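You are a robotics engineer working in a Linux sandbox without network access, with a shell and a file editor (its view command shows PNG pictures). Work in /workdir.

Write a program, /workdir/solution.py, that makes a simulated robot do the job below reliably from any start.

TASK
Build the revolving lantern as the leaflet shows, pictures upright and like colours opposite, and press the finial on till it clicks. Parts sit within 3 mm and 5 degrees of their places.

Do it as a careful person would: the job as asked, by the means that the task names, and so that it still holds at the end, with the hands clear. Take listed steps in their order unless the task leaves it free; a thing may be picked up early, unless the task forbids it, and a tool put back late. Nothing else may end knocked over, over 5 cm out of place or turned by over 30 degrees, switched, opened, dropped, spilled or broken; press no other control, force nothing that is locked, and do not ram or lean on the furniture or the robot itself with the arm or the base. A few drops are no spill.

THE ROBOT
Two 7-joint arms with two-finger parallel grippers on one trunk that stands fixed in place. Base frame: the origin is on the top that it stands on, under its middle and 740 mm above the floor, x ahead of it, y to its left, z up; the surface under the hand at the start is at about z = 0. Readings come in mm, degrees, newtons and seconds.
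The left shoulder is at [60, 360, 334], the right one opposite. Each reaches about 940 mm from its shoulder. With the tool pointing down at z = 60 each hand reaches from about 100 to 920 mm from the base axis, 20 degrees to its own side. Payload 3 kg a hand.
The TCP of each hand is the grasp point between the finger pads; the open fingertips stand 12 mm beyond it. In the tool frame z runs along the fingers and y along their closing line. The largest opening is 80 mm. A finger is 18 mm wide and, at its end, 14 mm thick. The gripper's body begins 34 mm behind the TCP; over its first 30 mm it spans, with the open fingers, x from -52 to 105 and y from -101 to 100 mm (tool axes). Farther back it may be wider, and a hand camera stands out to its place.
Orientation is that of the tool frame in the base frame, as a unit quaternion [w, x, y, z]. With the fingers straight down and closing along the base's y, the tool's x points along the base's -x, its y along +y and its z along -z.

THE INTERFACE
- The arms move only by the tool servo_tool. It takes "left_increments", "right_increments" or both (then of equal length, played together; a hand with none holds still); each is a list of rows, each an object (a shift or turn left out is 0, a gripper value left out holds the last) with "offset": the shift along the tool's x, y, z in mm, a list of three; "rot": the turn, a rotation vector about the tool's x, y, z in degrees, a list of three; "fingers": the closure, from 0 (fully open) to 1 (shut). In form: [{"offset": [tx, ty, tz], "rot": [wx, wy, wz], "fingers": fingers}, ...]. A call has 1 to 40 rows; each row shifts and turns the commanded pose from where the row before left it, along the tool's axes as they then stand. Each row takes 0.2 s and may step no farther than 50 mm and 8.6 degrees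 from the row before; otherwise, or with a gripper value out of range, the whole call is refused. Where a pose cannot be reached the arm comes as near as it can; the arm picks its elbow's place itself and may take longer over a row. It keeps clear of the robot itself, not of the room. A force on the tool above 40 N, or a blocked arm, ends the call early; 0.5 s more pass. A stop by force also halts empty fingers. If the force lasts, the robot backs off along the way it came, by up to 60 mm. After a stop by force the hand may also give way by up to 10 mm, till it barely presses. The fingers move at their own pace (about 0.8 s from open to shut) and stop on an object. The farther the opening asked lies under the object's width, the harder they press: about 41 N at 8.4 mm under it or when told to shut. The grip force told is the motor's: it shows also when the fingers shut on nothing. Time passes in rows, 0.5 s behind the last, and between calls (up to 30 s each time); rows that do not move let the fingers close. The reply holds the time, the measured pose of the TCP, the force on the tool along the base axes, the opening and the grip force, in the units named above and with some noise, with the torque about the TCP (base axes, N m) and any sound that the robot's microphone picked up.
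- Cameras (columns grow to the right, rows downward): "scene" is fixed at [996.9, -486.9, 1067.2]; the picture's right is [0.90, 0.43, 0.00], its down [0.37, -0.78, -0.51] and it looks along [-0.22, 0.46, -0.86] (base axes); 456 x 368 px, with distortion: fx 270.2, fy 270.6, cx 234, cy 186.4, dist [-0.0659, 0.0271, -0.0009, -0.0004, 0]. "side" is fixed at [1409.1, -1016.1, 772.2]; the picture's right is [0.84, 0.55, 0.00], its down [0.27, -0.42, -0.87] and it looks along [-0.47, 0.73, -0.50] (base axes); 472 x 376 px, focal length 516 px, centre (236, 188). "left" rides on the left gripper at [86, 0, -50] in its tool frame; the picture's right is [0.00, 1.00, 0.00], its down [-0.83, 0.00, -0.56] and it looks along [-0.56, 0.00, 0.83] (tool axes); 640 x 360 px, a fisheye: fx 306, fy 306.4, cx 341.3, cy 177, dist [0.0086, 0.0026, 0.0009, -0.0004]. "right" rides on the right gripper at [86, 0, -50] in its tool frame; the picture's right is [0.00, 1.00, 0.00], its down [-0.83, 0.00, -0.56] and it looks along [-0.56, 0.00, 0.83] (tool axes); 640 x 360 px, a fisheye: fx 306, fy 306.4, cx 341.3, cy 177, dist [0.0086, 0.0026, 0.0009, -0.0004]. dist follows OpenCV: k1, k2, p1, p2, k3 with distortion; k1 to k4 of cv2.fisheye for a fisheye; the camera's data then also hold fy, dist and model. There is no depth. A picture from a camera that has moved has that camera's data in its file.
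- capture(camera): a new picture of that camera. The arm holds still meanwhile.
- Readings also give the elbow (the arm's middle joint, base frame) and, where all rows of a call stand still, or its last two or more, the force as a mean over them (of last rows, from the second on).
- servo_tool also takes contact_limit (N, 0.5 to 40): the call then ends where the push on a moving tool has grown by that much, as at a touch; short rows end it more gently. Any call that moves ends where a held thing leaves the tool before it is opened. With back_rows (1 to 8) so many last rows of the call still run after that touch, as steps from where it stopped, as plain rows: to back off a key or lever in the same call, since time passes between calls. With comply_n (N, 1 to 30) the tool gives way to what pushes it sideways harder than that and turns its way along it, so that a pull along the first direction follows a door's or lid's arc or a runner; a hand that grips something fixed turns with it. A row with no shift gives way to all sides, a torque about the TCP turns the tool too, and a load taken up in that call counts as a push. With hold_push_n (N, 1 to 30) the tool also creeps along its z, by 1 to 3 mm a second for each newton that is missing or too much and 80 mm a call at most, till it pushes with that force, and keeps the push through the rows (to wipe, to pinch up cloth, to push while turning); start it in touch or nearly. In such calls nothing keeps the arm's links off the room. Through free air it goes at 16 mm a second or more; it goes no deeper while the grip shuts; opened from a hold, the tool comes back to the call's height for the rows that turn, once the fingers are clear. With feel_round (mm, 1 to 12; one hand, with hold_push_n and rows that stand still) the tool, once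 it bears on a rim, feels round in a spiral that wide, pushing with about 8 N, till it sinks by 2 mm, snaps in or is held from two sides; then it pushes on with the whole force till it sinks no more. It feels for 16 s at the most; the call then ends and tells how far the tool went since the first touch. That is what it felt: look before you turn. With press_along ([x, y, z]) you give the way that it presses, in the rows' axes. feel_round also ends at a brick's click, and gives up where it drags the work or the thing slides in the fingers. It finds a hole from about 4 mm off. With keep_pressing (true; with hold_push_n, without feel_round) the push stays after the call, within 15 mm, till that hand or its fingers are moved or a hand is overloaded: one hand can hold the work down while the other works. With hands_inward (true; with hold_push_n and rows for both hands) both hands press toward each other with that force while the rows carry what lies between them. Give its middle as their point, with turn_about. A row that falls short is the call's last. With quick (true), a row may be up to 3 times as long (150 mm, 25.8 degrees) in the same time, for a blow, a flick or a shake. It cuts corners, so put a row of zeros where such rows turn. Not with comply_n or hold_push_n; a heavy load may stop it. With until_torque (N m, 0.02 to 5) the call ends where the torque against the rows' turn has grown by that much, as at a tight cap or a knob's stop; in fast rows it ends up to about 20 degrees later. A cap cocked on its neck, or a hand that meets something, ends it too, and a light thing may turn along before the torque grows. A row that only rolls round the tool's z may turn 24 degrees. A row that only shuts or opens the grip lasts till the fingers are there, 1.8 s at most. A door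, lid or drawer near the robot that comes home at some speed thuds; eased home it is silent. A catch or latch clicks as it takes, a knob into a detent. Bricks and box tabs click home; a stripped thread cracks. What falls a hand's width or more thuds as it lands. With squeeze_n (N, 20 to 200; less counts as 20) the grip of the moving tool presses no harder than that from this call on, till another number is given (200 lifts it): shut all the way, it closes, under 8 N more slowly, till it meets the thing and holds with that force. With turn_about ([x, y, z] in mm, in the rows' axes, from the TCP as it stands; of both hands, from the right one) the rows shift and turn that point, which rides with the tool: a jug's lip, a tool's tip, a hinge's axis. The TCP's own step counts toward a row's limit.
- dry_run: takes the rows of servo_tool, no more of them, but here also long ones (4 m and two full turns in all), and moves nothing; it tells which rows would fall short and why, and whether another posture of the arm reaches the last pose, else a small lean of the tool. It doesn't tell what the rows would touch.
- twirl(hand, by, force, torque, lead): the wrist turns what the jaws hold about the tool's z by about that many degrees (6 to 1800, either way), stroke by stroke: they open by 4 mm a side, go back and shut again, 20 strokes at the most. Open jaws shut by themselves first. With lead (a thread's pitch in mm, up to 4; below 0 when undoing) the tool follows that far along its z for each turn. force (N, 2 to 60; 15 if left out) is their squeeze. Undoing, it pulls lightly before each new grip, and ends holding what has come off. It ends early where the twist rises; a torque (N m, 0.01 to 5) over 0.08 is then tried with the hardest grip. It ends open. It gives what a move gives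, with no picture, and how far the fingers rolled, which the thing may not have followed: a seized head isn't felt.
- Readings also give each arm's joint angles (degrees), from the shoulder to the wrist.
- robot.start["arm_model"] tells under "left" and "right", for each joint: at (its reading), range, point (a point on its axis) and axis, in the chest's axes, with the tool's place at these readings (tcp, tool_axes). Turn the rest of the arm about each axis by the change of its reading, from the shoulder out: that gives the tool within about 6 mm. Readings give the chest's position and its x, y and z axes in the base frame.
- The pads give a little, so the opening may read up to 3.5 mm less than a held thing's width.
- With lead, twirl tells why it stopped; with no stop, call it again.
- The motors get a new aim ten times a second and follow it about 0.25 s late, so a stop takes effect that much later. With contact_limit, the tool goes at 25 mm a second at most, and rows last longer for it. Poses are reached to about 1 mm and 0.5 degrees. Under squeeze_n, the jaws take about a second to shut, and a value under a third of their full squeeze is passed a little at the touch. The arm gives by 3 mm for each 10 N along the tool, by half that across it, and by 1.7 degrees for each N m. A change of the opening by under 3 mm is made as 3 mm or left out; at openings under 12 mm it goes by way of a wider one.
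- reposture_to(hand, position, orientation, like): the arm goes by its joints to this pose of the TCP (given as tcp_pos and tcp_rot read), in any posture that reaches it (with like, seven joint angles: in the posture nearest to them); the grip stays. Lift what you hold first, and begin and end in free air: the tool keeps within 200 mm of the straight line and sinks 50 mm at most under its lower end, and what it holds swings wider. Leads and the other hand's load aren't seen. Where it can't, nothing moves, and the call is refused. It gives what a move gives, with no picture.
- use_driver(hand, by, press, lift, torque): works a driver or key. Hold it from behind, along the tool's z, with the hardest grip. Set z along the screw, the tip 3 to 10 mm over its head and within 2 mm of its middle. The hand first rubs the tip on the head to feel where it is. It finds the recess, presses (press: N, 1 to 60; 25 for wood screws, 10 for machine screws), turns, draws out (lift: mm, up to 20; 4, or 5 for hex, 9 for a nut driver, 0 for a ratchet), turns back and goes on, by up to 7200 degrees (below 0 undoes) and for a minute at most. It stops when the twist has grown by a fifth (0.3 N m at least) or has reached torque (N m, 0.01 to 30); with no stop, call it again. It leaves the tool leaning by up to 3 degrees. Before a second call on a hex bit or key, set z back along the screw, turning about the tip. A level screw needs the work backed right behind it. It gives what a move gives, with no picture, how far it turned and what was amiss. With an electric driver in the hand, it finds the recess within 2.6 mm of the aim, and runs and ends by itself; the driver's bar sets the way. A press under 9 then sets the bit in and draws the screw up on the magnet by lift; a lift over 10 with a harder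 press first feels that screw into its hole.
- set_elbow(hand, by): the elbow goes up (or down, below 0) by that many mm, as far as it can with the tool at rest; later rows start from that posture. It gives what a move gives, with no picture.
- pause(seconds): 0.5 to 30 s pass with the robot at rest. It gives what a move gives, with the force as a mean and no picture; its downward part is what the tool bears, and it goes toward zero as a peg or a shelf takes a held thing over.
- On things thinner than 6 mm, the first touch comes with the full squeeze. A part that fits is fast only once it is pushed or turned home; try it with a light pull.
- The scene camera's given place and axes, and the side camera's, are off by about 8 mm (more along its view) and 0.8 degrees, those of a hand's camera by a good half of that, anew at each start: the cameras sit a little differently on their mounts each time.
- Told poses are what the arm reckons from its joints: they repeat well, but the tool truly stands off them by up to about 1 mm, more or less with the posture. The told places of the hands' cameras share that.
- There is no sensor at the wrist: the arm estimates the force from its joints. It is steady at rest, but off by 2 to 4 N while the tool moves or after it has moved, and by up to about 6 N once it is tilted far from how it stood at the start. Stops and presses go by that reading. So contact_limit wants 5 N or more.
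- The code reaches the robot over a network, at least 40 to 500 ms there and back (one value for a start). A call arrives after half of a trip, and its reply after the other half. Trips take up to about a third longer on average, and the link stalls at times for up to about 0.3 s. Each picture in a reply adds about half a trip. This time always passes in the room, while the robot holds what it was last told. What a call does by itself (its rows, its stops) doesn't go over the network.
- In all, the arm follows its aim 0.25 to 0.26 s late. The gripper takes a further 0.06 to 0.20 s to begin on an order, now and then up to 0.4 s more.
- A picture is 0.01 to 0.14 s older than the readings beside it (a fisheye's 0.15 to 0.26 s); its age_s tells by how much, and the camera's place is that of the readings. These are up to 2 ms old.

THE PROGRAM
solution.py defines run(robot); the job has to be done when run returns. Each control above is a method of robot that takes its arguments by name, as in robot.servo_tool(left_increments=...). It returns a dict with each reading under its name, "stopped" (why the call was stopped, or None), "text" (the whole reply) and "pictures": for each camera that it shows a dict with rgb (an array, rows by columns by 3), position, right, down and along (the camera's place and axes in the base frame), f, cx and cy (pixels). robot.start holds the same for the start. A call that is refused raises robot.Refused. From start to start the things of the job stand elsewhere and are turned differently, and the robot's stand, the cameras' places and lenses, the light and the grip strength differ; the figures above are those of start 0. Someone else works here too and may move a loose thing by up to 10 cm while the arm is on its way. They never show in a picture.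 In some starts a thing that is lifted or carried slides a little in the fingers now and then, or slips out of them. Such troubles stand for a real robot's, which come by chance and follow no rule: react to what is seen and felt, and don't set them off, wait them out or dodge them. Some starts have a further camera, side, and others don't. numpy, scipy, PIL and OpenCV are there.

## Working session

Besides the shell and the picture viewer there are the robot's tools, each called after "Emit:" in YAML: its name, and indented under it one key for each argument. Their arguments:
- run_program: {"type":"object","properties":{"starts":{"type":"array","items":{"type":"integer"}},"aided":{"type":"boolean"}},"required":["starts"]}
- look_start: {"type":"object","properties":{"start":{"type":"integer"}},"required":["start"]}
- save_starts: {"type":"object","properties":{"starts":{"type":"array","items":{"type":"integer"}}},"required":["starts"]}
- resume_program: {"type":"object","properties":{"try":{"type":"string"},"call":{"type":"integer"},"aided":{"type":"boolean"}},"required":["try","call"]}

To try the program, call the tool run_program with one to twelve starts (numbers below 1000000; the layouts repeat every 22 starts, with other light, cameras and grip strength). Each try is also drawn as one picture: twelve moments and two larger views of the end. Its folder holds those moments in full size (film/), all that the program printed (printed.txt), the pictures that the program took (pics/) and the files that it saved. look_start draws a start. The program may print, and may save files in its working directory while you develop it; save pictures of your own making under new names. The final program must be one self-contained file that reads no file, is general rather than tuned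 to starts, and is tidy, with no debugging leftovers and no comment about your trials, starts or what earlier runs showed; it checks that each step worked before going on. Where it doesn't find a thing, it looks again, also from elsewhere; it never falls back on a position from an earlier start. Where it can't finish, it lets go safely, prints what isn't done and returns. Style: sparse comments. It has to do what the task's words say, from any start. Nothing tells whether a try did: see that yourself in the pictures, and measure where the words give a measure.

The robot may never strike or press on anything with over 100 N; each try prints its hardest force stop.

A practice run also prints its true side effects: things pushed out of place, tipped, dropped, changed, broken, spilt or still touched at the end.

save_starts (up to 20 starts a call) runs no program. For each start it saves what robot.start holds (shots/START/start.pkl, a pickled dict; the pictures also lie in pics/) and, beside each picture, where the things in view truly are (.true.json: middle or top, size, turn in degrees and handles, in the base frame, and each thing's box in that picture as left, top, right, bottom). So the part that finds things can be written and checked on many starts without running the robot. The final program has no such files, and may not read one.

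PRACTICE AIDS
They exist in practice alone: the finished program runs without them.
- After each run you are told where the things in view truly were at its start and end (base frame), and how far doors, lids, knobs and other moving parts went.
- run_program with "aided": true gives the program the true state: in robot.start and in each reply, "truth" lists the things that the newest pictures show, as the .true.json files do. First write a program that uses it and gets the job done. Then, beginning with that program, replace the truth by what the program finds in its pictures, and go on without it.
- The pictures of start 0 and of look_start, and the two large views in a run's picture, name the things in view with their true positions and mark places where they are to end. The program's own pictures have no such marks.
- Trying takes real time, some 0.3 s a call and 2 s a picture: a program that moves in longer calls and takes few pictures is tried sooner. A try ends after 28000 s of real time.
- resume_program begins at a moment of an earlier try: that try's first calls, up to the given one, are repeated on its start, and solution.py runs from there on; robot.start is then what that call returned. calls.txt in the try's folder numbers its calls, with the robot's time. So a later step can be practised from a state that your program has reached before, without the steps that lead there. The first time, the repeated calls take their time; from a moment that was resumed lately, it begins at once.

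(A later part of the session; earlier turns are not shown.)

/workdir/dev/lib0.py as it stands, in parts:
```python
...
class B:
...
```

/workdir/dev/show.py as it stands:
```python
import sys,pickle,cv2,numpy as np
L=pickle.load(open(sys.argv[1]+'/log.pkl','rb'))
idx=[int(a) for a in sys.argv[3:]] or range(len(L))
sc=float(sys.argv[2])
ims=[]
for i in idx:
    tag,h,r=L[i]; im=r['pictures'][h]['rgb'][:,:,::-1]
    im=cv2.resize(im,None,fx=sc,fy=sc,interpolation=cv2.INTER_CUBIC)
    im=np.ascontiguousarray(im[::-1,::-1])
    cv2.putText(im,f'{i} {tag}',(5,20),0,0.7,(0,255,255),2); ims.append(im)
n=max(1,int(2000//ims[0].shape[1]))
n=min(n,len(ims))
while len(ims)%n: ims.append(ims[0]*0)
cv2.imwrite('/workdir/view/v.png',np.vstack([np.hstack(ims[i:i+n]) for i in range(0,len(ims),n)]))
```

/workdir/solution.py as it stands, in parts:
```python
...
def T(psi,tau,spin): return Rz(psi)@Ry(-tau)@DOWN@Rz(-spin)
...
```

Emit:
run_program:
  starts: [0,19]

```text
start 0: the program ran to its end; ended at 76 s after 44 calls; force stops 0; side effects: none; picture: runs/006_start0/film.png
truly, at the start (base frame, mm): lantern base middle [571.0, 37.0, 11.0], turned 76.0 degrees; lantern light middle [854.0, 60.0, 9.0], turned 71.0 degrees; spindle middle [762.0, 134.0, 47.0], turned 79.0 degrees; paper drum middle [709.0, -18.0, 36.0], turned -92.0 degrees; grooved post middle [769.0, 173.0, 73.0], turned 79.0 degrees; grooved post middle [777.0, 212.0, 73.0], turned 79.0 degrees; grooved post middle [784.0, 252.0, 73.0], turned 79.0 degrees; grooved post middle [792.0, 291.0, 73.0], turned 79.0 degrees; yellow lantern panel middle [813.0, 439.0, 63.0], turned 100.0 degrees; pink lantern panel middle [779.0, 433.0, 63.0], turned 100.0 degrees; yellow lantern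 panel middle [742.0, 427.0, 63.0], turned 100.0 degrees; pink lantern panel middle [705.0, 421.0, 63.0], turned 100.0 degrees; top frame middle [827.0, -371.0, 16.0], turned -76.0 degrees; lantern roof middle [762.0, -202.0, 31.0], turned 88.0 degrees; finial middle [905.0, -173.0, 9.0], turned 166.0 degrees; beater middle [405.0, -194.0, 63.0], turned -90.0 degrees
truly, at the end (base frame, mm): lantern base middle [571.0, 37.0, 11.0], turned 76.0 degrees; lantern light middle [854.0, 60.0, 9.0], turned 71.0 degrees; spindle middle [762.0, 134.0, 47.0], turned 79.0 degrees; paper drum middle [709.0, -18.0, 36.0], turned -92.0 degrees; grooved post middle [769.0, 173.0, 73.0], turned 79.0 degrees; grooved post middle [777.0, 212.0, 73.0], turned 79.0 degrees; grooved post middle [784.0, 252.0, 73.0], turned 79.0 degrees; grooved post middle [792.0, 291.0, 73.0], turned 79.0 degrees; yellow lantern panel middle [813.0, 439.0, 63.0], turned 100.0 degrees; pink lantern panel middle [779.0, 433.0, 63.0], turned 100.0 degrees; yellow lantern panel middle [742.0, 427.0, 63.0], turned 100.0 degrees; pink lantern panel middle [705.0, 421.0, 63.0], turned 100.0 degrees; top frame middle [827.0, -371.0, 16.0], turned -76.0 degrees; lantern roof middle [762.0, -202.0, 31.0], turned 88.0 degrees; finial middle [905.0, -173.0, 9.0], turned 166.0 degrees; xylophone leaflet middle [559.0, 380.0, 133.0], turned -90.0 degrees
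5.3, -3.4, 74.8, -8.6] t 4.8 []
go left [500. 450. 430.] err [ 0.2 -0.3  0. ] 0.11 None F [-0.3, 0.6, 0.8] q [-38.1, -22.0, 22.9, 125.3, 8.6, 75.3, -19.0] t 7.1 []
go right [ 700. -200.  380.] err [-0.3  1.1 -0.2] 0.34 None F [-0.1, -0.2, 0.7] q [9.9, 18.9, 5.1, 86.1, -1.9, 75.3, 95.3] t 10.0 []
cap survey right
go right [ 600. -330.  400.] err [-0.5  0.  -0.2] 0.26 None F [1.1, 1.8, -0.3] q [-3.4, 6.3, 6.6, 98.4, 0.3, 90.3, 3.0] t 14.5 []
cap survey right
go right [ 720. -480.  370.] err [ 0.5 -0.4 -0.3] 0.23 None F [-0.8, 1.1, 0.4] q [-17.0, 21.4, 8.2, 84.0, -3.0, 74.8, -98.8] t 19.2 []
cap survey right
go right [ 720. -160.  370.] err [-0.6 -1.9  0.3] 0.12 None F [0.3, 2.1, 0.1] q [3.2, 22.0, 16.8, 85.1, -7.5, 68.9, -69.1] t 23.9 []
cap survey right
go right [ 790. -110.  330.] err [-0.7  1.3 -0.8] 0.32 None F [0.2, 0.4, 0.1] q [-3.5, 31.4, 28.2, 86.8, -23.8, 41.4, -147.7] t 29.3 []
cap survey right
go right [ 790. -430.  330.] err [-0.6 -0.1  0.2] 0.33 None F [-0.1, 1.4, -1.1] q [-31.4, 23.8, 28.9, 98.2, -13.6, 36.2, -178.1] t 33.2 []
cap survey right
go right [ 700. -400.  400.] err [0.5 1.2 0.1] 0.41 None F [1.7, 0.9, 0.0] q [-18.3, 15.4, 17.3, 88.9, -5.0, 76.3, -90.1] t 37.9 []
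go right [ 500. -450.  430.] err [ 0.2 -0.6  0.6] 0.16 None F [0.8, 1.8, -0.9] q [-24.7, -20.5, 11.3, 125.3, 4.1, 74.8, -15.3] t 41.2 []
go left [700. 200. 380.] err [0.3 1.9 1. ] 0.24 None F [-1.8, -1.4, 0.2] q [-20.2, 23.9, 42.4, 85.5, -16.3, 77.1, 103.5] t 44.9 []
cap survey left
go left [600. 330. 400.] err [ 0.6 -1.  -0.4] 0.48 None F [-1.8, -0.7, 1.5] q [-45.6, 9.7, 52.4, 98.4, -5.9, 90.2, 8.5] t 50.2 []
cap survey left
go left [720. 480. 370.] err [ 0.1 -0.4 -1. ] 0.36 None F [-2.3, -1.3, 1.1] q [-53.8, 33.2, 58.4, 83.0, -28.0, 79.6, -84.6] t 55.0 []
cap survey left
go left [720. 160. 370.] err [-0.8  0.1 -1.2] 0.6 None F [-0.8, -0.5, 1.7] q [-26.6, 33.7, 58.6, 83.6, -31.4, 74.5, -56.3] t 58.9 []
cap survey left
go left [790. 110. 330.] err [ 0.3 -0.4 -0.1] 0.16 None F [-1.6, -1.1, 1.9] q [-26.3, 47.7, 64.5, 83.6, -57.0, 54.1, -132.9] t 63.6 []
cap survey left
go left [790. 430. 330.] err [ 0.7  0.5 -1.1] 0.35 None F [-1.5, -2.4, 1.7] q [-60.6, 45.0, 70.3, 94.5, -53.8, 49.4, -156.8] t 67.5 []
cap survey left
go left [700. 400. 400.] err [-0.1  0.   0.6] 0.11 None F [-0.2, -0.4, 0.4] q [-54.7, 27.4, 64.4, 88.0, -24.8, 80.2, -78.6] t 72.3 []
go left [500. 450. 430.] err [0.6 1.1 0.6] 0.28 None F [0.0, -1.7, 1.1] q [-73.6, -34.3, 49.6, 124.0, 25.6, 80.6, -33.7] t 75.5 []

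start 19: the program ran to its end; ended at 73 s after 44 calls; force stops 0; side effects: none; picture: runs/006_start19/film.png
truly, at the start (base frame, mm): lantern base middle [794.0, 111.0, 11.0], turned 94.0 degrees; lantern light middle [918.0, 142.0, 9.0], turned 132.0 degrees; spindle middle [726.0, 223.0, 47.0], turned 90.0 degrees; paper drum middle [855.0, 261.0, 36.0], turned -66.0 degrees; grooved post middle [726.0, 263.0, 73.0], turned 90.0 degrees; grooved post middle [727.0, 303.0, 73.0], turned 90.0 degrees; grooved post middle [727.0, 343.0, 73.0], turned 90.0 degrees; grooved post middle [727.0, 383.0, 73.0], turned 90.0 degrees; yellow lantern panel middle [839.0, 493.0, 63.0], turned 85.0 degrees; pink lantern panel middle [805.0, 496.0, 63.0], turned 85.0 degrees; yellow lantern panel middle [767.0, 499.0, 63.0], turned 85.0 degrees; pink lantern panel middle [730.0, 503.0, 63.0], turned 85.0 degrees; top frame middle [849.0, -279.0, 14.0], turned 7.0 degrees; lantern roof middle [558.0, 139.0, 31.0], turned 76.0 degrees; finial middle [872.0, -45.0, 9.0], turned -98.0 degrees; lantern leaflet middle [595.0, -250.0, 133.0], turned 86.0 degrees
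truly, at the end (base frame, mm): lantern base middle [794.0, 111.0, 11.0], turned 94.0 degrees; lantern light middle [918.0, 142.0, 9.0], turned 132.0 degrees; spindle middle [726.0, 223.0, 47.0], turned 90.0 degrees; paper drum middle [855.0, 261.0, 36.0], turned -66.0 degrees; grooved post middle [726.0, 263.0, 73.0], turned 90.0 degrees; grooved post middle [727.0, 303.0, 73.0], turned 90.0 degrees; grooved post middle [727.0, 343.0, 73.0], turned 90.0 degrees; grooved post middle [727.0, 383.0, 73.0], turned 90.0 degrees; yellow lantern panel middle [839.0, 493.0, 63.0], turned 85.0 degrees; pink lantern panel middle [805.0, 496.0, 63.0], turned 85.0 degrees; yellow lantern panel middle [767.0, 499.0, 63.0], turned 85.0 degrees; pink lantern panel middle [730.0, 503.0, 63.0], turned 85.0 degrees; top frame middle [849.0, -279.0, 14.0], turned 7.0 degrees; lantern roof middle [558.0, 139.0, 31.0], turned 76.0 degrees; finial middle [872.0, -45.0, 9.0], turned -98.0 degrees; xylophone leaflet middle [559.0, 480.0, 133.0], turned -90.0 degrees
25.3, -5.6, 74.8, -6.6] t 6.0 []
go left [500. 450. 430.] err [-0.2 -0.1  0.3] 0.11 None F [1.4, 2.4, 0.1] q [-37.6, -22.0, 22.4, 125.2, 8.4, 75.5, -18.8] t 8.4 []
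go right [ 700. -200.  380.] err [-0.4  0.7  0.1] 0.22 None F [-1.7, -1.0, -0.7] q [15.2, 18.8, -1.4, 86.2, 0.5, 75.1, 94.0] t 11.2 []
cap survey right
go right [ 600. -330.  400.] err [ 0.6 -0.3  0.1] 0.42 None F [0.1, 0.8, -0.4] q [2.6, 6.5, 0.4, 98.0, 0.4, 90.6, 2.7] t 16.1 []
cap survey right
go right [ 720. -480.  370.] err [-0.8 -1.1 -0.5] 0.47 None F [-0.1, 0.0, -0.8] q [-12.3, 20.8, 2.3, 84.8, -0.4, 74.2, -100.1] t 20.6 []
cap survey right
go right [ 720. -160.  370.] err [-0.6 -1.9 -0.8] 0.26 None F [0.5, -0.2, -0.3] q [7.5, 21.6, 11.6, 85.4, -5.5, 68.5, -70.1] t 24.9 []
cap survey right
go right [ 790. -110.  330.] err [0.2 2.  0.6] 0.26 None F [-0.9, -0.5, 0.2] q [2.1, 30.2, 21.2, 86.6, -18.0, 40.8, -150.6] t 30.1 []
cap survey right
go right [ 790. -430.  330.] err [0.  0.3 0.3] 0.23 None F [-0.6, 0.7, -0.3] q [-24.4, 22.7, 21.1, 98.0, -9.0, 36.1, -180.6] t 34.5 []
cap survey right
go right [ 700. -400.  400.] err [ 1.  -1.   0.4] 0.26 None F [-0.1, -1.1, -0.4] q [-12.4, 15.3, 10.1, 88.5, -2.5, 76.5, -92.1] t 39.6 []
go right [ 500. -450.  430.] err [-0.5 -0.5  0.3] 0.16 None F [0.2, -0.6, 0.5] q [-18.2, -20.2, 5.7, 125.4, 2.1, 74.9, -13.4] t 42.8 []
go left [700. 200. 380.] err [ 0.   0.3 -0.1] 0.22 None F [1.3, 1.0, -0.3] q [-18.4, 22.9, 39.9, 86.3, -14.8, 76.1, 102.9] t 45.7 []
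cap survey left
go left [600. 330. 400.] err [ 0.4  0.3 -0.1] 0.54 None F [-0.1, 2.7, 2.4] q [-45.6, 10.6, 52.8, 97.5, -6.3, 91.4, 8.1] t 49.9 []
cap survey left
go left [720. 480. 370.] err [-0.9  1.1  1.2] 0.23 None F [1.4, 0.9, -1.4] q [-53.1, 31.9, 56.7, 83.2, -26.5, 79.1, -85.7] t 54.2 []
cap survey left
go left [720. 160. 370.] err [ 0.4 -0.4 -1.3] 0.36 None F [1.1, 0.4, 1.6] q [-26.2, 33.4, 57.9, 83.7, -30.8, 73.9, -56.3] t 58.1 []
cap survey left
go left [790. 110. 330.] err [0.1 0.1 0.4] 0.11 None F [0.7, 0.7, -0.4] q [-26.2, 47.4, 64.2, 83.7, -56.4, 53.9, -133.3] t 62.4 []
cap survey left
go left [790. 430. 330.] err [ 0.5 -1.  -0.5] 0.5 None F [2.6, 1.0, -1.3] q [-60.1, 44.3, 69.7, 94.4, -52.7, 49.3, -157.2] t 66.0 []
cap survey left
go left [700. 400. 400.] err [-0.6 -0.3  0.2] 0.16 None F [3.2, 1.6, -0.4] q [-54.5, 26.8, 63.8, 88.4, -24.3, 79.7, -78.8] t 70.3 []
go left [500. 450. 430.] err [ 0.1  0.  -0.8] 0.26 None F [2.6, 1.8, -0.5] q [-72.7, -34.0, 49.1, 124.4, 25.5, 80.3, -33.4] t 73.4 []
```

```bash
cd /workdir; python3 dev/show.py runs/006_start19 1 0 1 2 3 4 5 6 7 8 9 10 11
```

```text
(no output)
```

View /workdir/view/v.png

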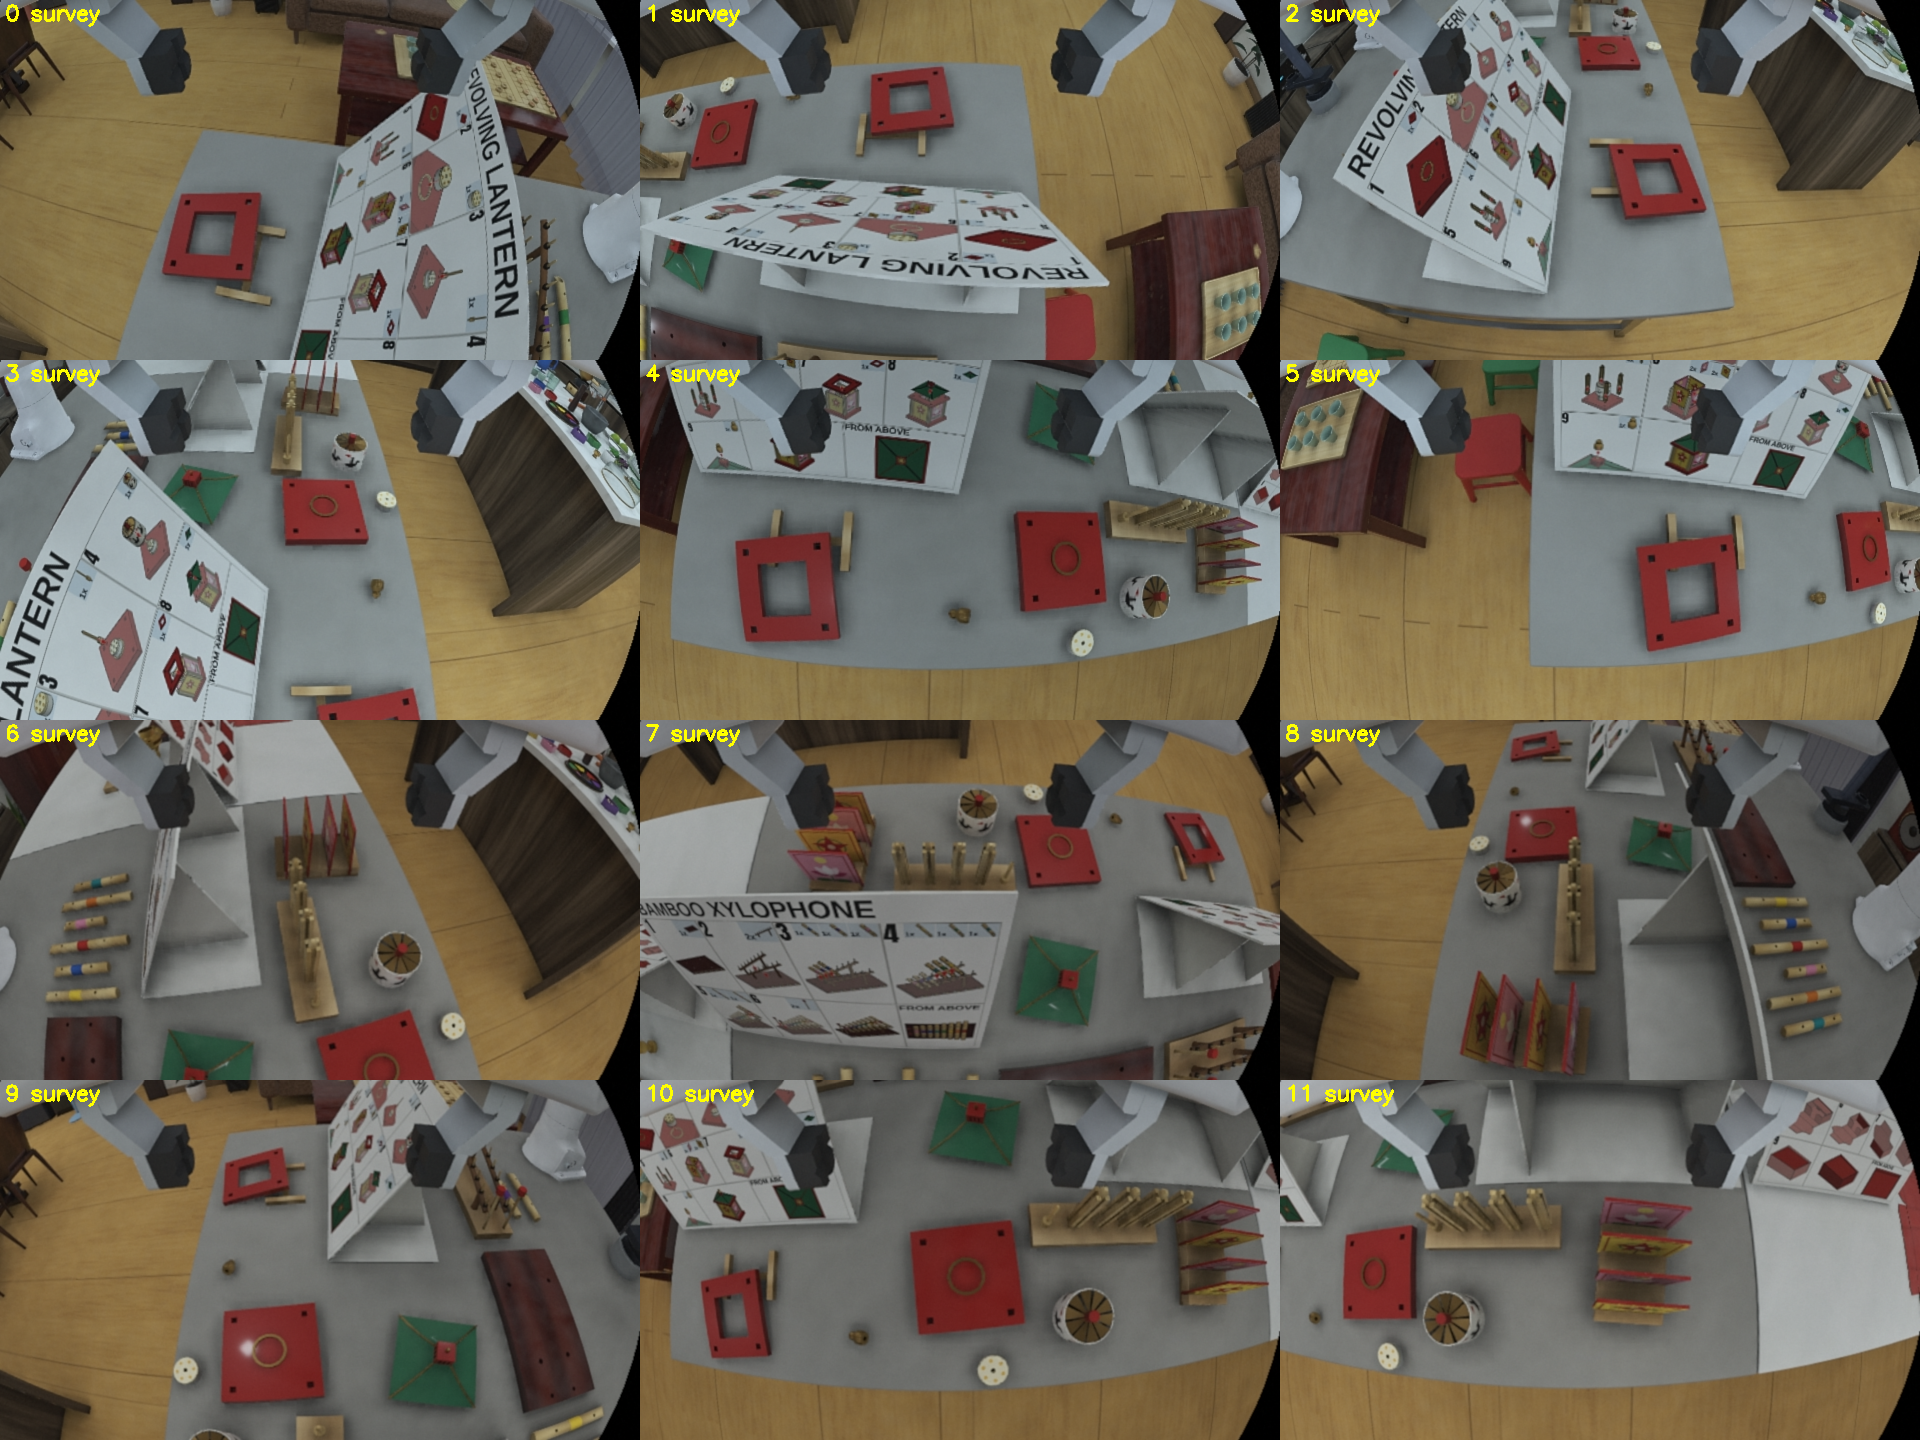

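```bash
cd /workdir; cat > dev/vis.py <<'E'
import numpy as np, cv2, pickle, time
from scipy.spatial.transform import Rotation as Rot
from scipy.optimize import least_squares
class View:
    def __init__(s,pic,hand):
        s.hand=hand; s.rgb=pic['rgb']
        s.p0=np.array(pic['position'],float)
        u,_,vt=np.linalg.svd(np.array([pic['right'],pic['down'],pic['along']],float).T); s.R0=u@vt
        s.f=np.array([pic['f'],pic.get('fy',pic['f'])]); s.c=np.array([pic['cx'],pic['cy']]); s.k=np.array(pic.get('dist',[0,0,0,0,0]),float)
        s.model=pic.get('model')
        s.mount(np.zeros(6))
    def mount(s,m):
        s.p=s.p0+s.R0@m[:3]; s.R=s.R0@Rot.from_rotvec(m[3:],degrees=True).as_matrix()
    def project(s,P):
        X=(np.asarray(P,float)-s.p)@s.R
        if s.model!='fisheye':
            x=X[...,:2]/X[...,2:]; r2=(x**2).sum(-1,keepdims=True)
            return x*(1+s.k[0]*r2+s.k[1]*r2**2)*s.f+s.c
        r=np.hypot(X[...,0],X[...,1])+1e-9; t=np.arctan2(r,X[...,2]); t2=t*t; k=s.k
        return X[...,:2]*(t*(1+t2*(k[0]+t2*(k[1]+t2*(k[2]+t2*k[3]))))/r)[...,None]*s.f+s.c
    def local(s,uv):
        x=(np.asarray(uv,float)-s.c)/s.f; d=np.linalg.norm(x,axis=-1)+1e-9; t=d.copy(); k=s.k
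        for _ in range(5):
            t2=t*t; t=d/(1+t2*(k[0]+t2*(k[1]+t2*(k[2]+t2*k[3]))))
        return np.concatenate([x*(np.sin(t)/d)[...,None],np.cos(t)[...,None]],-1)
    def ray(s,uv): return s.local(uv)@s.R.T
    def onz(s,uv,z):
        r=s.ray(uv); return s.p+r*((z-s.p[2])/r[...,2])[...,None]
def load(run):
    L=pickle.load(open(f'/workdir/runs/{run}/log.pkl','rb'))
    return [View(r['pictures'][h],h) for tag,h,r in L if h]
def skew(p1,r1,p2,r2):
    n=np.cross(r1,r2); nn=np.linalg.norm(n,axis=-1)+1e-9; b=p2-p1
    d1=(np.cross(b,r2)*n).sum(-1)/nn**2; d2=(np.cross(b,r1)*n).sum(-1)/nn**2
    return (b*n).sum(-1)/nn/np.hypot(d1,d2)*306,d1,d2
def calibrate(V,verbose=False):
    sift=cv2.SIFT_create(contrastThreshold=0.015,enable_precise_upscale=True); F=[]
    for v in V:
        kp,de=sift.detectAndCompute(cv2.cvtColor(v.rgb,cv2.COLOR_RGB2GRAY),None)
        uv=np.array([k.pt for k in kp]); sz=np.array([k.size for k in kp]); ok=sz<8
        de=np.sqrt(de/de.sum(1,keepdims=True)); F.append((v.local(uv[ok]),de[ok]))
    I=[];J=[];A=[];B=[]
    for i in range(len(V)):
        for j in range(i):
            if np.linalg.norm(V[i].p0-V[j].p0)<40: continue
            a,b=F[i][0],F[j][0]
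            e,d1,d2=skew(V[i].p0,(a@V[i].R0.T)[:,None],V[j].p0,(b@V[j].R0.T)[None])
            D=np.sqrt(np.maximum(0,2-2*F[i][1]@F[j][1].T))
            D[(abs(e)>8)|(d1<120)|(d2<120)]=2
            o=np.argsort(D,1)[:,:2]; n=np.arange(len(a))
            ok=(D[n,o[:,0]]<0.75*D[n,o[:,1]])&(D[n,o[:,0]]<0.45)&(D.argmin(0)[o[:,0]]==n)
            I+=[i]*ok.sum();J+=[j]*ok.sum();A.append(a[ok]);B.append(b[o[ok,0]])
    I=np.array(I);J=np.array(J);A=np.vstack(A);B=np.vstack(B)
    H=np.array([v.hand=='left' for v in V]).astype(int); P0=np.array([v.p0 for v in V]);R0=np.array([v.R0 for v in V])
    def res(x,scale):
        m=x[:12].reshape(2,6)[H]; n=x[12:].reshape(-1,6)
        P=P0+np.einsum('nij,nj->ni',R0,m[:,:3])+n[:,:3]; R=R0@Rot.from_rotvec(m[:,3:]+n[:,3:],degrees=True).as_matrix()
        e=skew(P[I],np.einsum('nij,nj->ni',R[I],A),P[J],np.einsum('nij,nj->ni',R[J],B))[0]
        if scale is None: return e
        return np.r_[np.sign(e)*np.sqrt(np.log1p((e/scale)**2))*scale/0.4,(n/[.4,.4,.4,.04,.04,.04]).ravel(),(x[:12].reshape(2,6)/[5,5,5,.5,.5,.5]).ravel()]
    x=np.zeros(12+6*len(V))
    for sc in (3,1,.5):
        o=least_squares(res,x,args=(sc,),max_nfev=15); x=o.x
    e=res(x,None); cov=np.linalg.inv(o.jac.T@o.jac)
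    if verbose: print(len(e),'inl',(abs(e)<1).sum(),'med',np.median(abs(e)).round(2),'\n',x[:12].reshape(2,6).round(2),'\nsd',np.sqrt(np.diag(cov))[:12].round(2),'\nn rms',np.sqrt((x[12:].reshape(-1,6)**2).mean(0)).round(2))
    M={'right':x[:6],'left':x[6:12]}
    for v in V: v.mount(M[v.hand])
    return M
if __name__=='__main__':
    for run in ('006_start0','005_start0','006_start19'):
        t=time.time(); V=load(run); calibrate(V,True); print(time.time()-t)
E
python3 dev/vis.py
```

```text
1999 inl 1019 med 0.9 
 [[-0.46  1.48  5.79 -0.19 -0.2  -0.1 ]
 [-2.78  1.39  2.12  0.04 -0.17  0.26]] 
sd [0.21 0.41 0.73 0.03 0.02 0.03 0.24 0.42 0.75 0.03 0.02 0.03] 
n rms [0.17 0.17 0.22 0.01 0.02 0.02]
14.393580436706543
4085 inl 2648 med 0.38 
 [[-0.52  1.39  6.42 -0.18 -0.2  -0.08]
 [-2.96  1.52  2.68  0.13 -0.19  0.35]] 
sd [0.23 0.62 0.68 0.03 0.03 0.03 0.2  0.66 0.68 0.04 0.03 0.03] 
n rms [0.3  0.22 0.26 0.02 0.03 0.05]
25.634897708892822
1912 inl 1035 med 0.76 
 [[ 1.6   1.71  1.33  0.19 -0.01  0.13]
 [ 0.92  4.86 -4.74  0.07  0.05  0.3 ]] 
sd [0.22 0.43 0.75 0.03 0.02 0.03 0.25 0.44 0.74 0.03 0.03 0.03] 
n rms [0.12 0.14 0.27 0.02 0.01 0.02]
13.861673593521118
```

```bash
cd /workdir; cat > dev/meas.py <<'E'
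from vis import *
import os
def cal(run):
    V=load(run); fn=f'/workdir/runs/{run}/M.pkl'
    if os.path.exists(fn): M=pickle.load(open(fn,'rb'))
    else: M=calibrate(V); pickle.dump(M,open(fn,'wb'))
    for v in V: v.mount(M[v.hand])
    return V
def ortho(v,o,ex,ey,xr,yr,res,step=10,gam=1):
    xs=np.arange(xr[0],xr[1],1/res); ys=np.arange(yr[1],yr[0],-1/res)
    P=np.array(o,float)+xs[None,:,None]*np.array(ex,float)+ys[:,None,None]*np.array(ey,float)
    uv=v.project(P).astype(np.float32)
    im=cv2.remap(v.rgb[:,:,::-1],uv[...,0],uv[...,1],cv2.INTER_CUBIC)
    im=(255*(im/255.)**gam).astype(np.uint8); ov=im.copy()
    for x in range(int(np.ceil(xr[0]/step))*step,int(xr[1]),step):
        c=int(round((x-xr[0])*res)); cv2.line(ov,(c,0),(c,len(ys)),(255,255,0),1); cv2.putText(im,str(x),(c+1,10),0,.35,(255,0,0),1)
    for y in range(int(np.ceil(yr[0]/step))*step,int(yr[1]),step):
        c=int(round((yr[1]-y)*res)); cv2.line(ov,(0,c),(len(xs),c),(255,255,0),1); cv2.putText(im,str(y),(0,c-1),0,.35,(255,0,0),1)
    return cv2.addWeighted(im,.7,ov,.3,0)
def ax(yaw): a=np.radians(yaw); return np.array([np.cos(a),np.sin(a),0]),np.array([-np.sin(a),np.cos(a),0])
Z=np.array([0,0,1.])
def side(v,o,xr,yr,res,step=10,gam=1):
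    d=np.array(o,float)-v.p; d[2]=0; d/=np.linalg.norm(d)
    return ortho(v,o,np.cross(d,Z),Z,xr,yr,res,step,gam)
def sheet(ims,fn='/workdir/view/v.png',W=1900):
    rows=[[]];w=0
    for im in ims:
        if w+im.shape[1]>W and rows[-1]: rows.append([]);w=0
        rows[-1].append(im);w+=im.shape[1]
    Wm=max(sum(i.shape[1] for i in r) for r in rows); out=[]
    for r in rows:
        h=max(i.shape[0] for i in r); a=np.zeros((h,Wm,3),np.uint8);x=0
        for i in r: a[:i.shape[0],x:x+i.shape[1]]=i;x+=i.shape[1]
        out.append(a)
    cv2.imwrite(fn,np.vstack(out))
E
cd dev; cat > m1.py <<'E'
from meas import *
V=cal('005_start0')
ex,ey=ax(76)
ims=[ortho(V[i],[571,37,18],ex,ey,(-78,78),(-78,78),4) for i in (8,11,2)]
ex,ey=ax(88)
ims+=[ortho(V[6],[762,-202,8],ex,ey,(-78,78),(-78,78),4),ortho(V[4],[762,-202,8],ex,ey,(-78,78),(-78,78),4)]
ex,ey=ax(79)
ims+=[ortho(V[13],[777,212,18],ey,-ex,(-40,40),(-120,120),2.6),ortho(V[11],[777,212,18],ey,-ex,(-40,40),(-120,120),2.6),ortho(V[14],[777,212,18],ey,-ex,(-40,40),(-120,120),2.6)]
sheet(ims)
E
python3 m1.py
```

```text
(no output)
```

View /workdir/view/v.png

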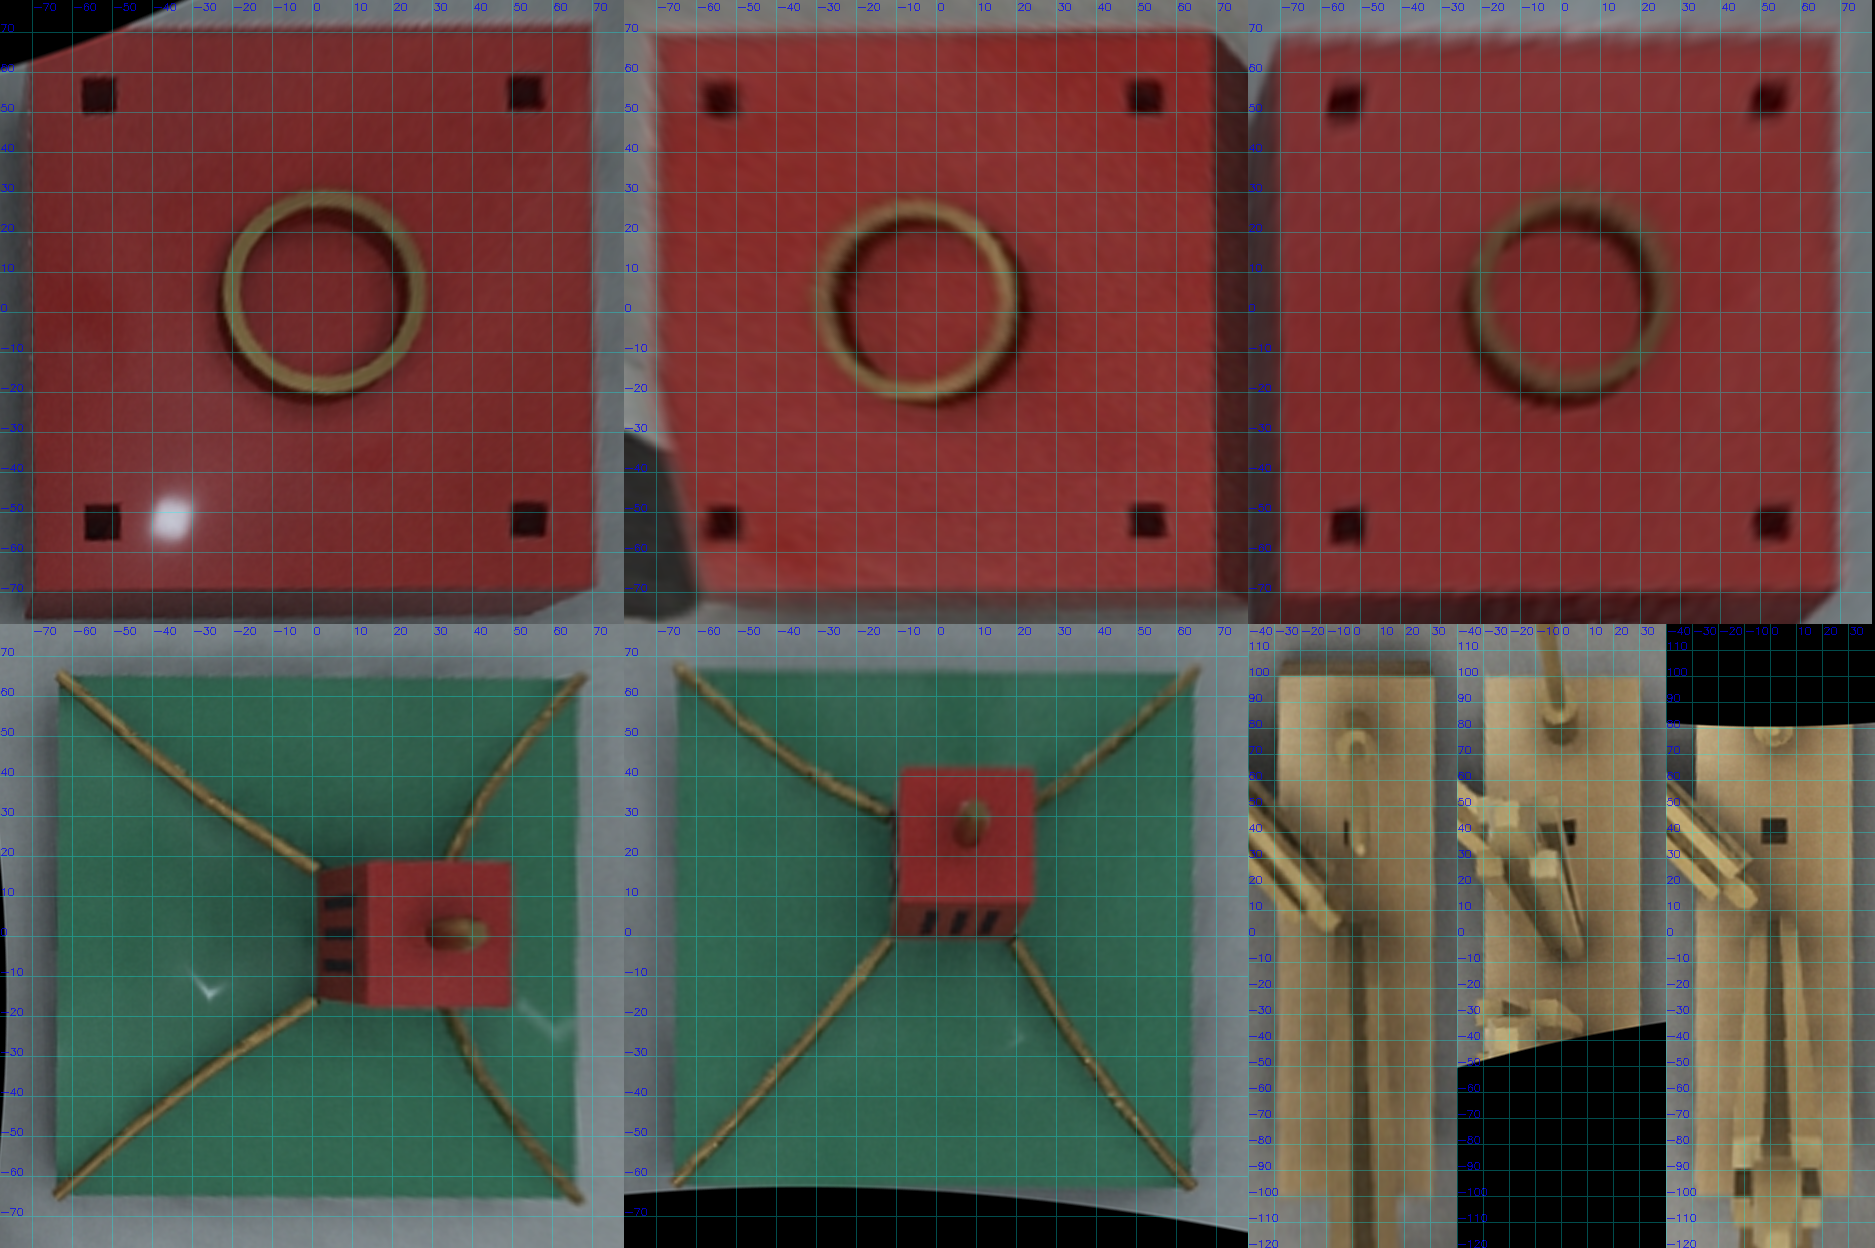

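```bash
cd /workdir/dev; cat > m2.py <<'E'
from meas import *
V=cal('005_start0')
ex,ey=ax(79)
c=np.array([777,212,0.])
ims=[ortho(V[13],c-ex*8,-ey,Z,(-16,16),(5,150),6,5),ortho(V[14],c-ex*8,-ey,Z,(-16,16),(5,150),6,5),ortho(V[14],c+ex*40-ex*8,-ey,Z,(-16,16),(5,150),6,5)]
ims+=[side(V[11],[762,134,0],(-16,16),(5,100),8,5),side(V[8],[762,134,0],(-16,16),(5,80),8,5)]
ims+=[side(V[6],[709,-18,0],(-40,40),(-15,85),5,5)]
ims+=[side(V[10],[854,60,0],(-25,25),(-15,35),7,5),ortho(V[6],[905,-173,10],[1,0,0],[0,1,0],(-25,25),(-25,25),8,5),side(V[7],[905,-173,0],(-25,25),(-15,35),8,5),side(V[5],[762,-202,0],(-30,30),(20,80),7,5)]
sheet(ims)
E
python3 m2.py
```

```text
(no output)
```

View /workdir/view/v.png

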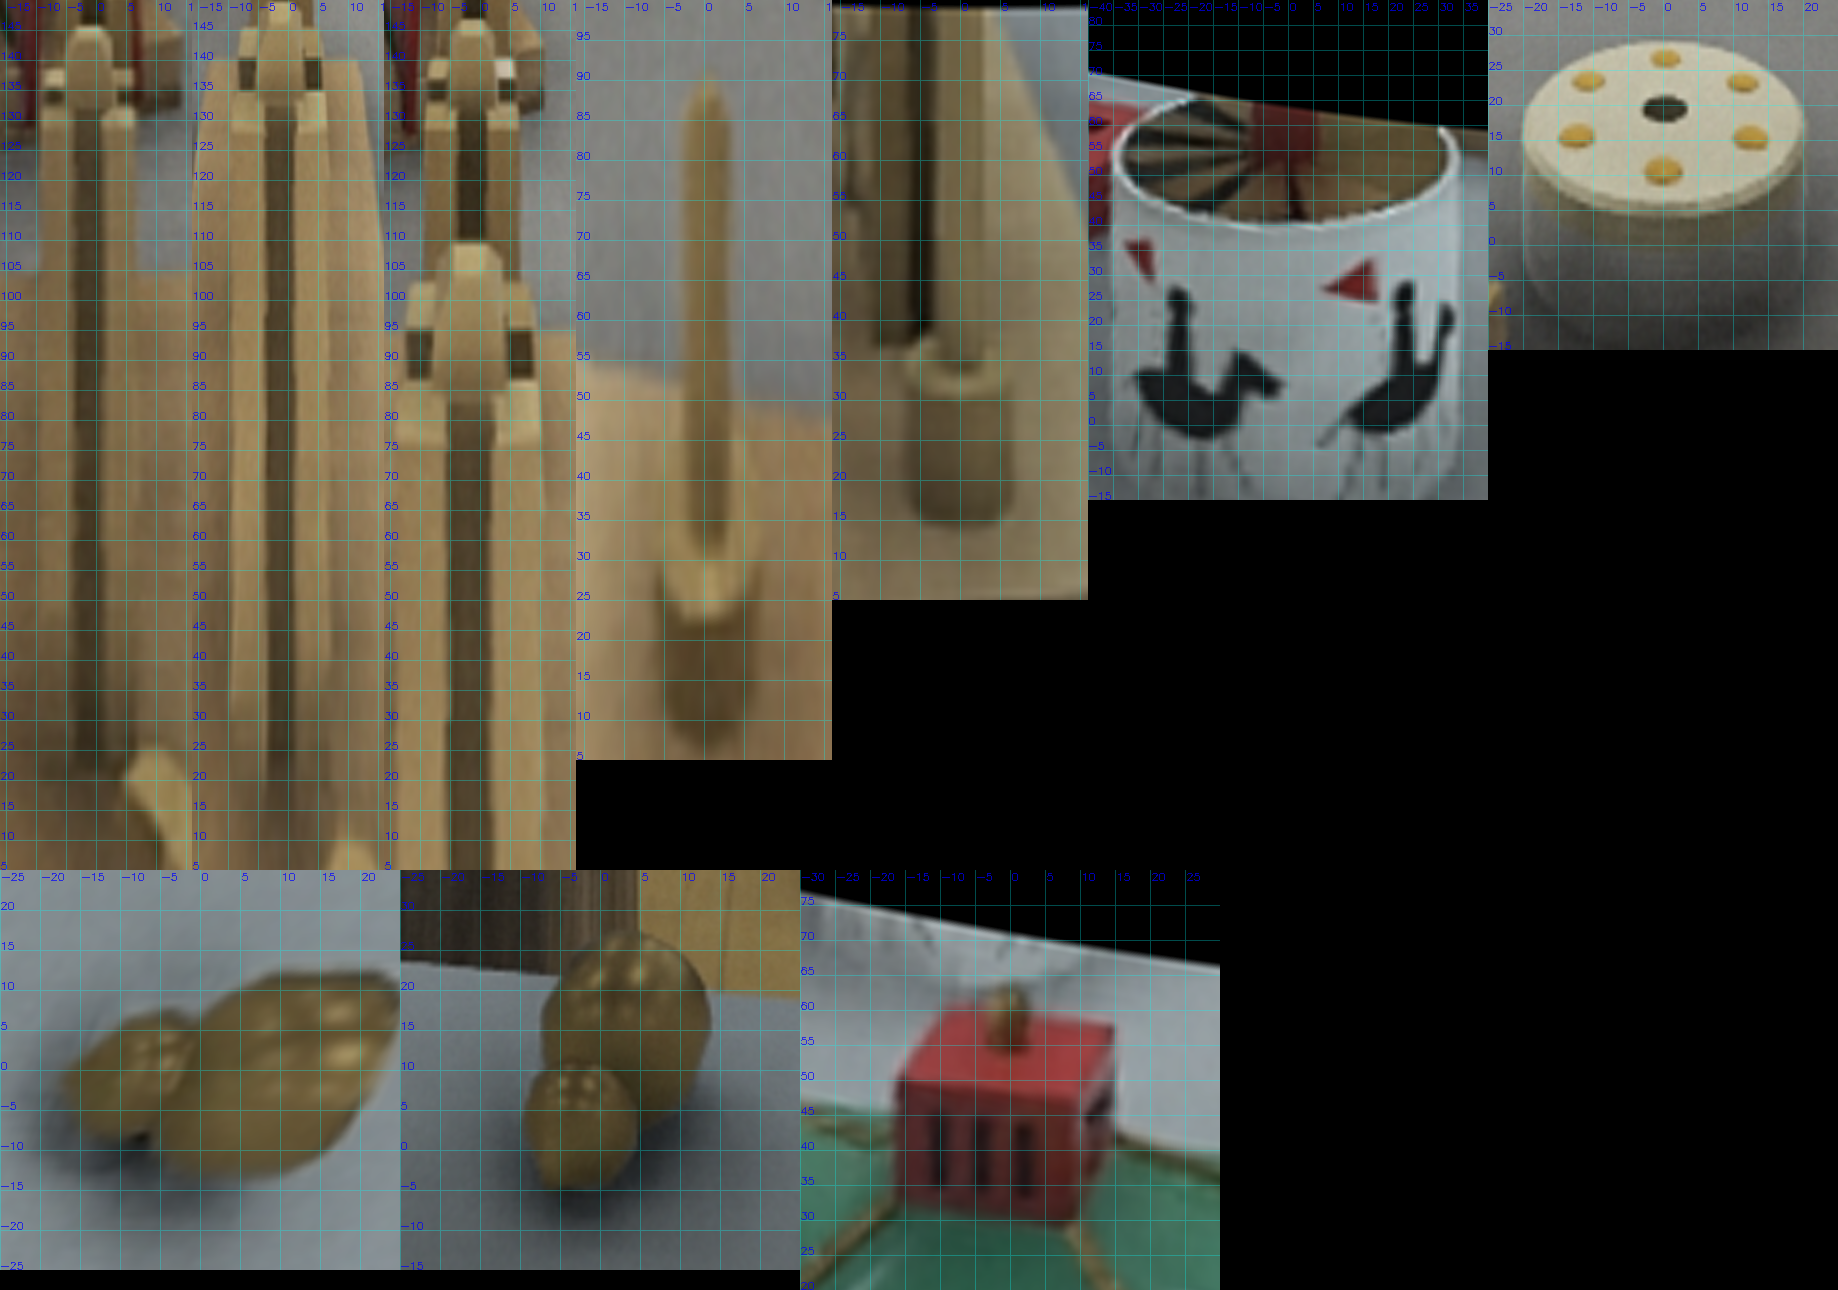

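```bash
cd /workdir/dev; cat > m3.py <<'E'
from meas import *
V=cal('006_start19');W=cal('005_start0')
def wire(v,segs,sc=2):
    im=cv2.resize(v.rgb[:,:,::-1],None,fx=sc,fy=sc,interpolation=cv2.INTER_CUBIC)
    for a,b in segs:
        P=np.linspace(a,b,25); uv=(v.project(P)+.5)*sc-.5
        for u in uv: cv2.circle(im,tuple(np.round(u*16).astype(int)),12,(0,255,0),-1,cv2.LINE_AA,4)
    return im[::-1,::-1]
def leaf(c,yaw):
    ex,ey=ax(yaw); f=lambda x,y,z: np.array([c[0],c[1],0])+ex*x+ey*y+Z*z
    S=[]
    top=42
    for s in (-1,1):
        S+=[(f(210*s,-96,0),f(210*s,top,264)),(f(210*s,-96,2),f(210*s,96,2)),(f(126*s,96,2),f(126*s,20,225))]
    S+=[(f(-210,top,264),f(210,top,264)),(f(-210,-96,0),f(210,-96,0)),(f(-210,96,2),f(210,96,2))]
    return S
S=leaf((559,480),-90)+leaf((595,-250),86)
ims=[wire(V[i],S,1.45) for i in (6,7,9,11)]
ex,ey=ax(100)
ims+=[ortho(W[15],[759,430,26],ex,ey,(-60,60),(-90,90),3),ortho(W[15],[759,430,117],ex,ey,(-60,60),(-90,90),3),ortho(W[16],[759,430,26],ex,ey,(-60,60),(-90,90),3),ortho(W[16],np.array([813,439,0]),ex,Z,(-60,60),(0,130),4)]
sheet(ims)
E
python3 m3.py
```

```text
(no output)
```

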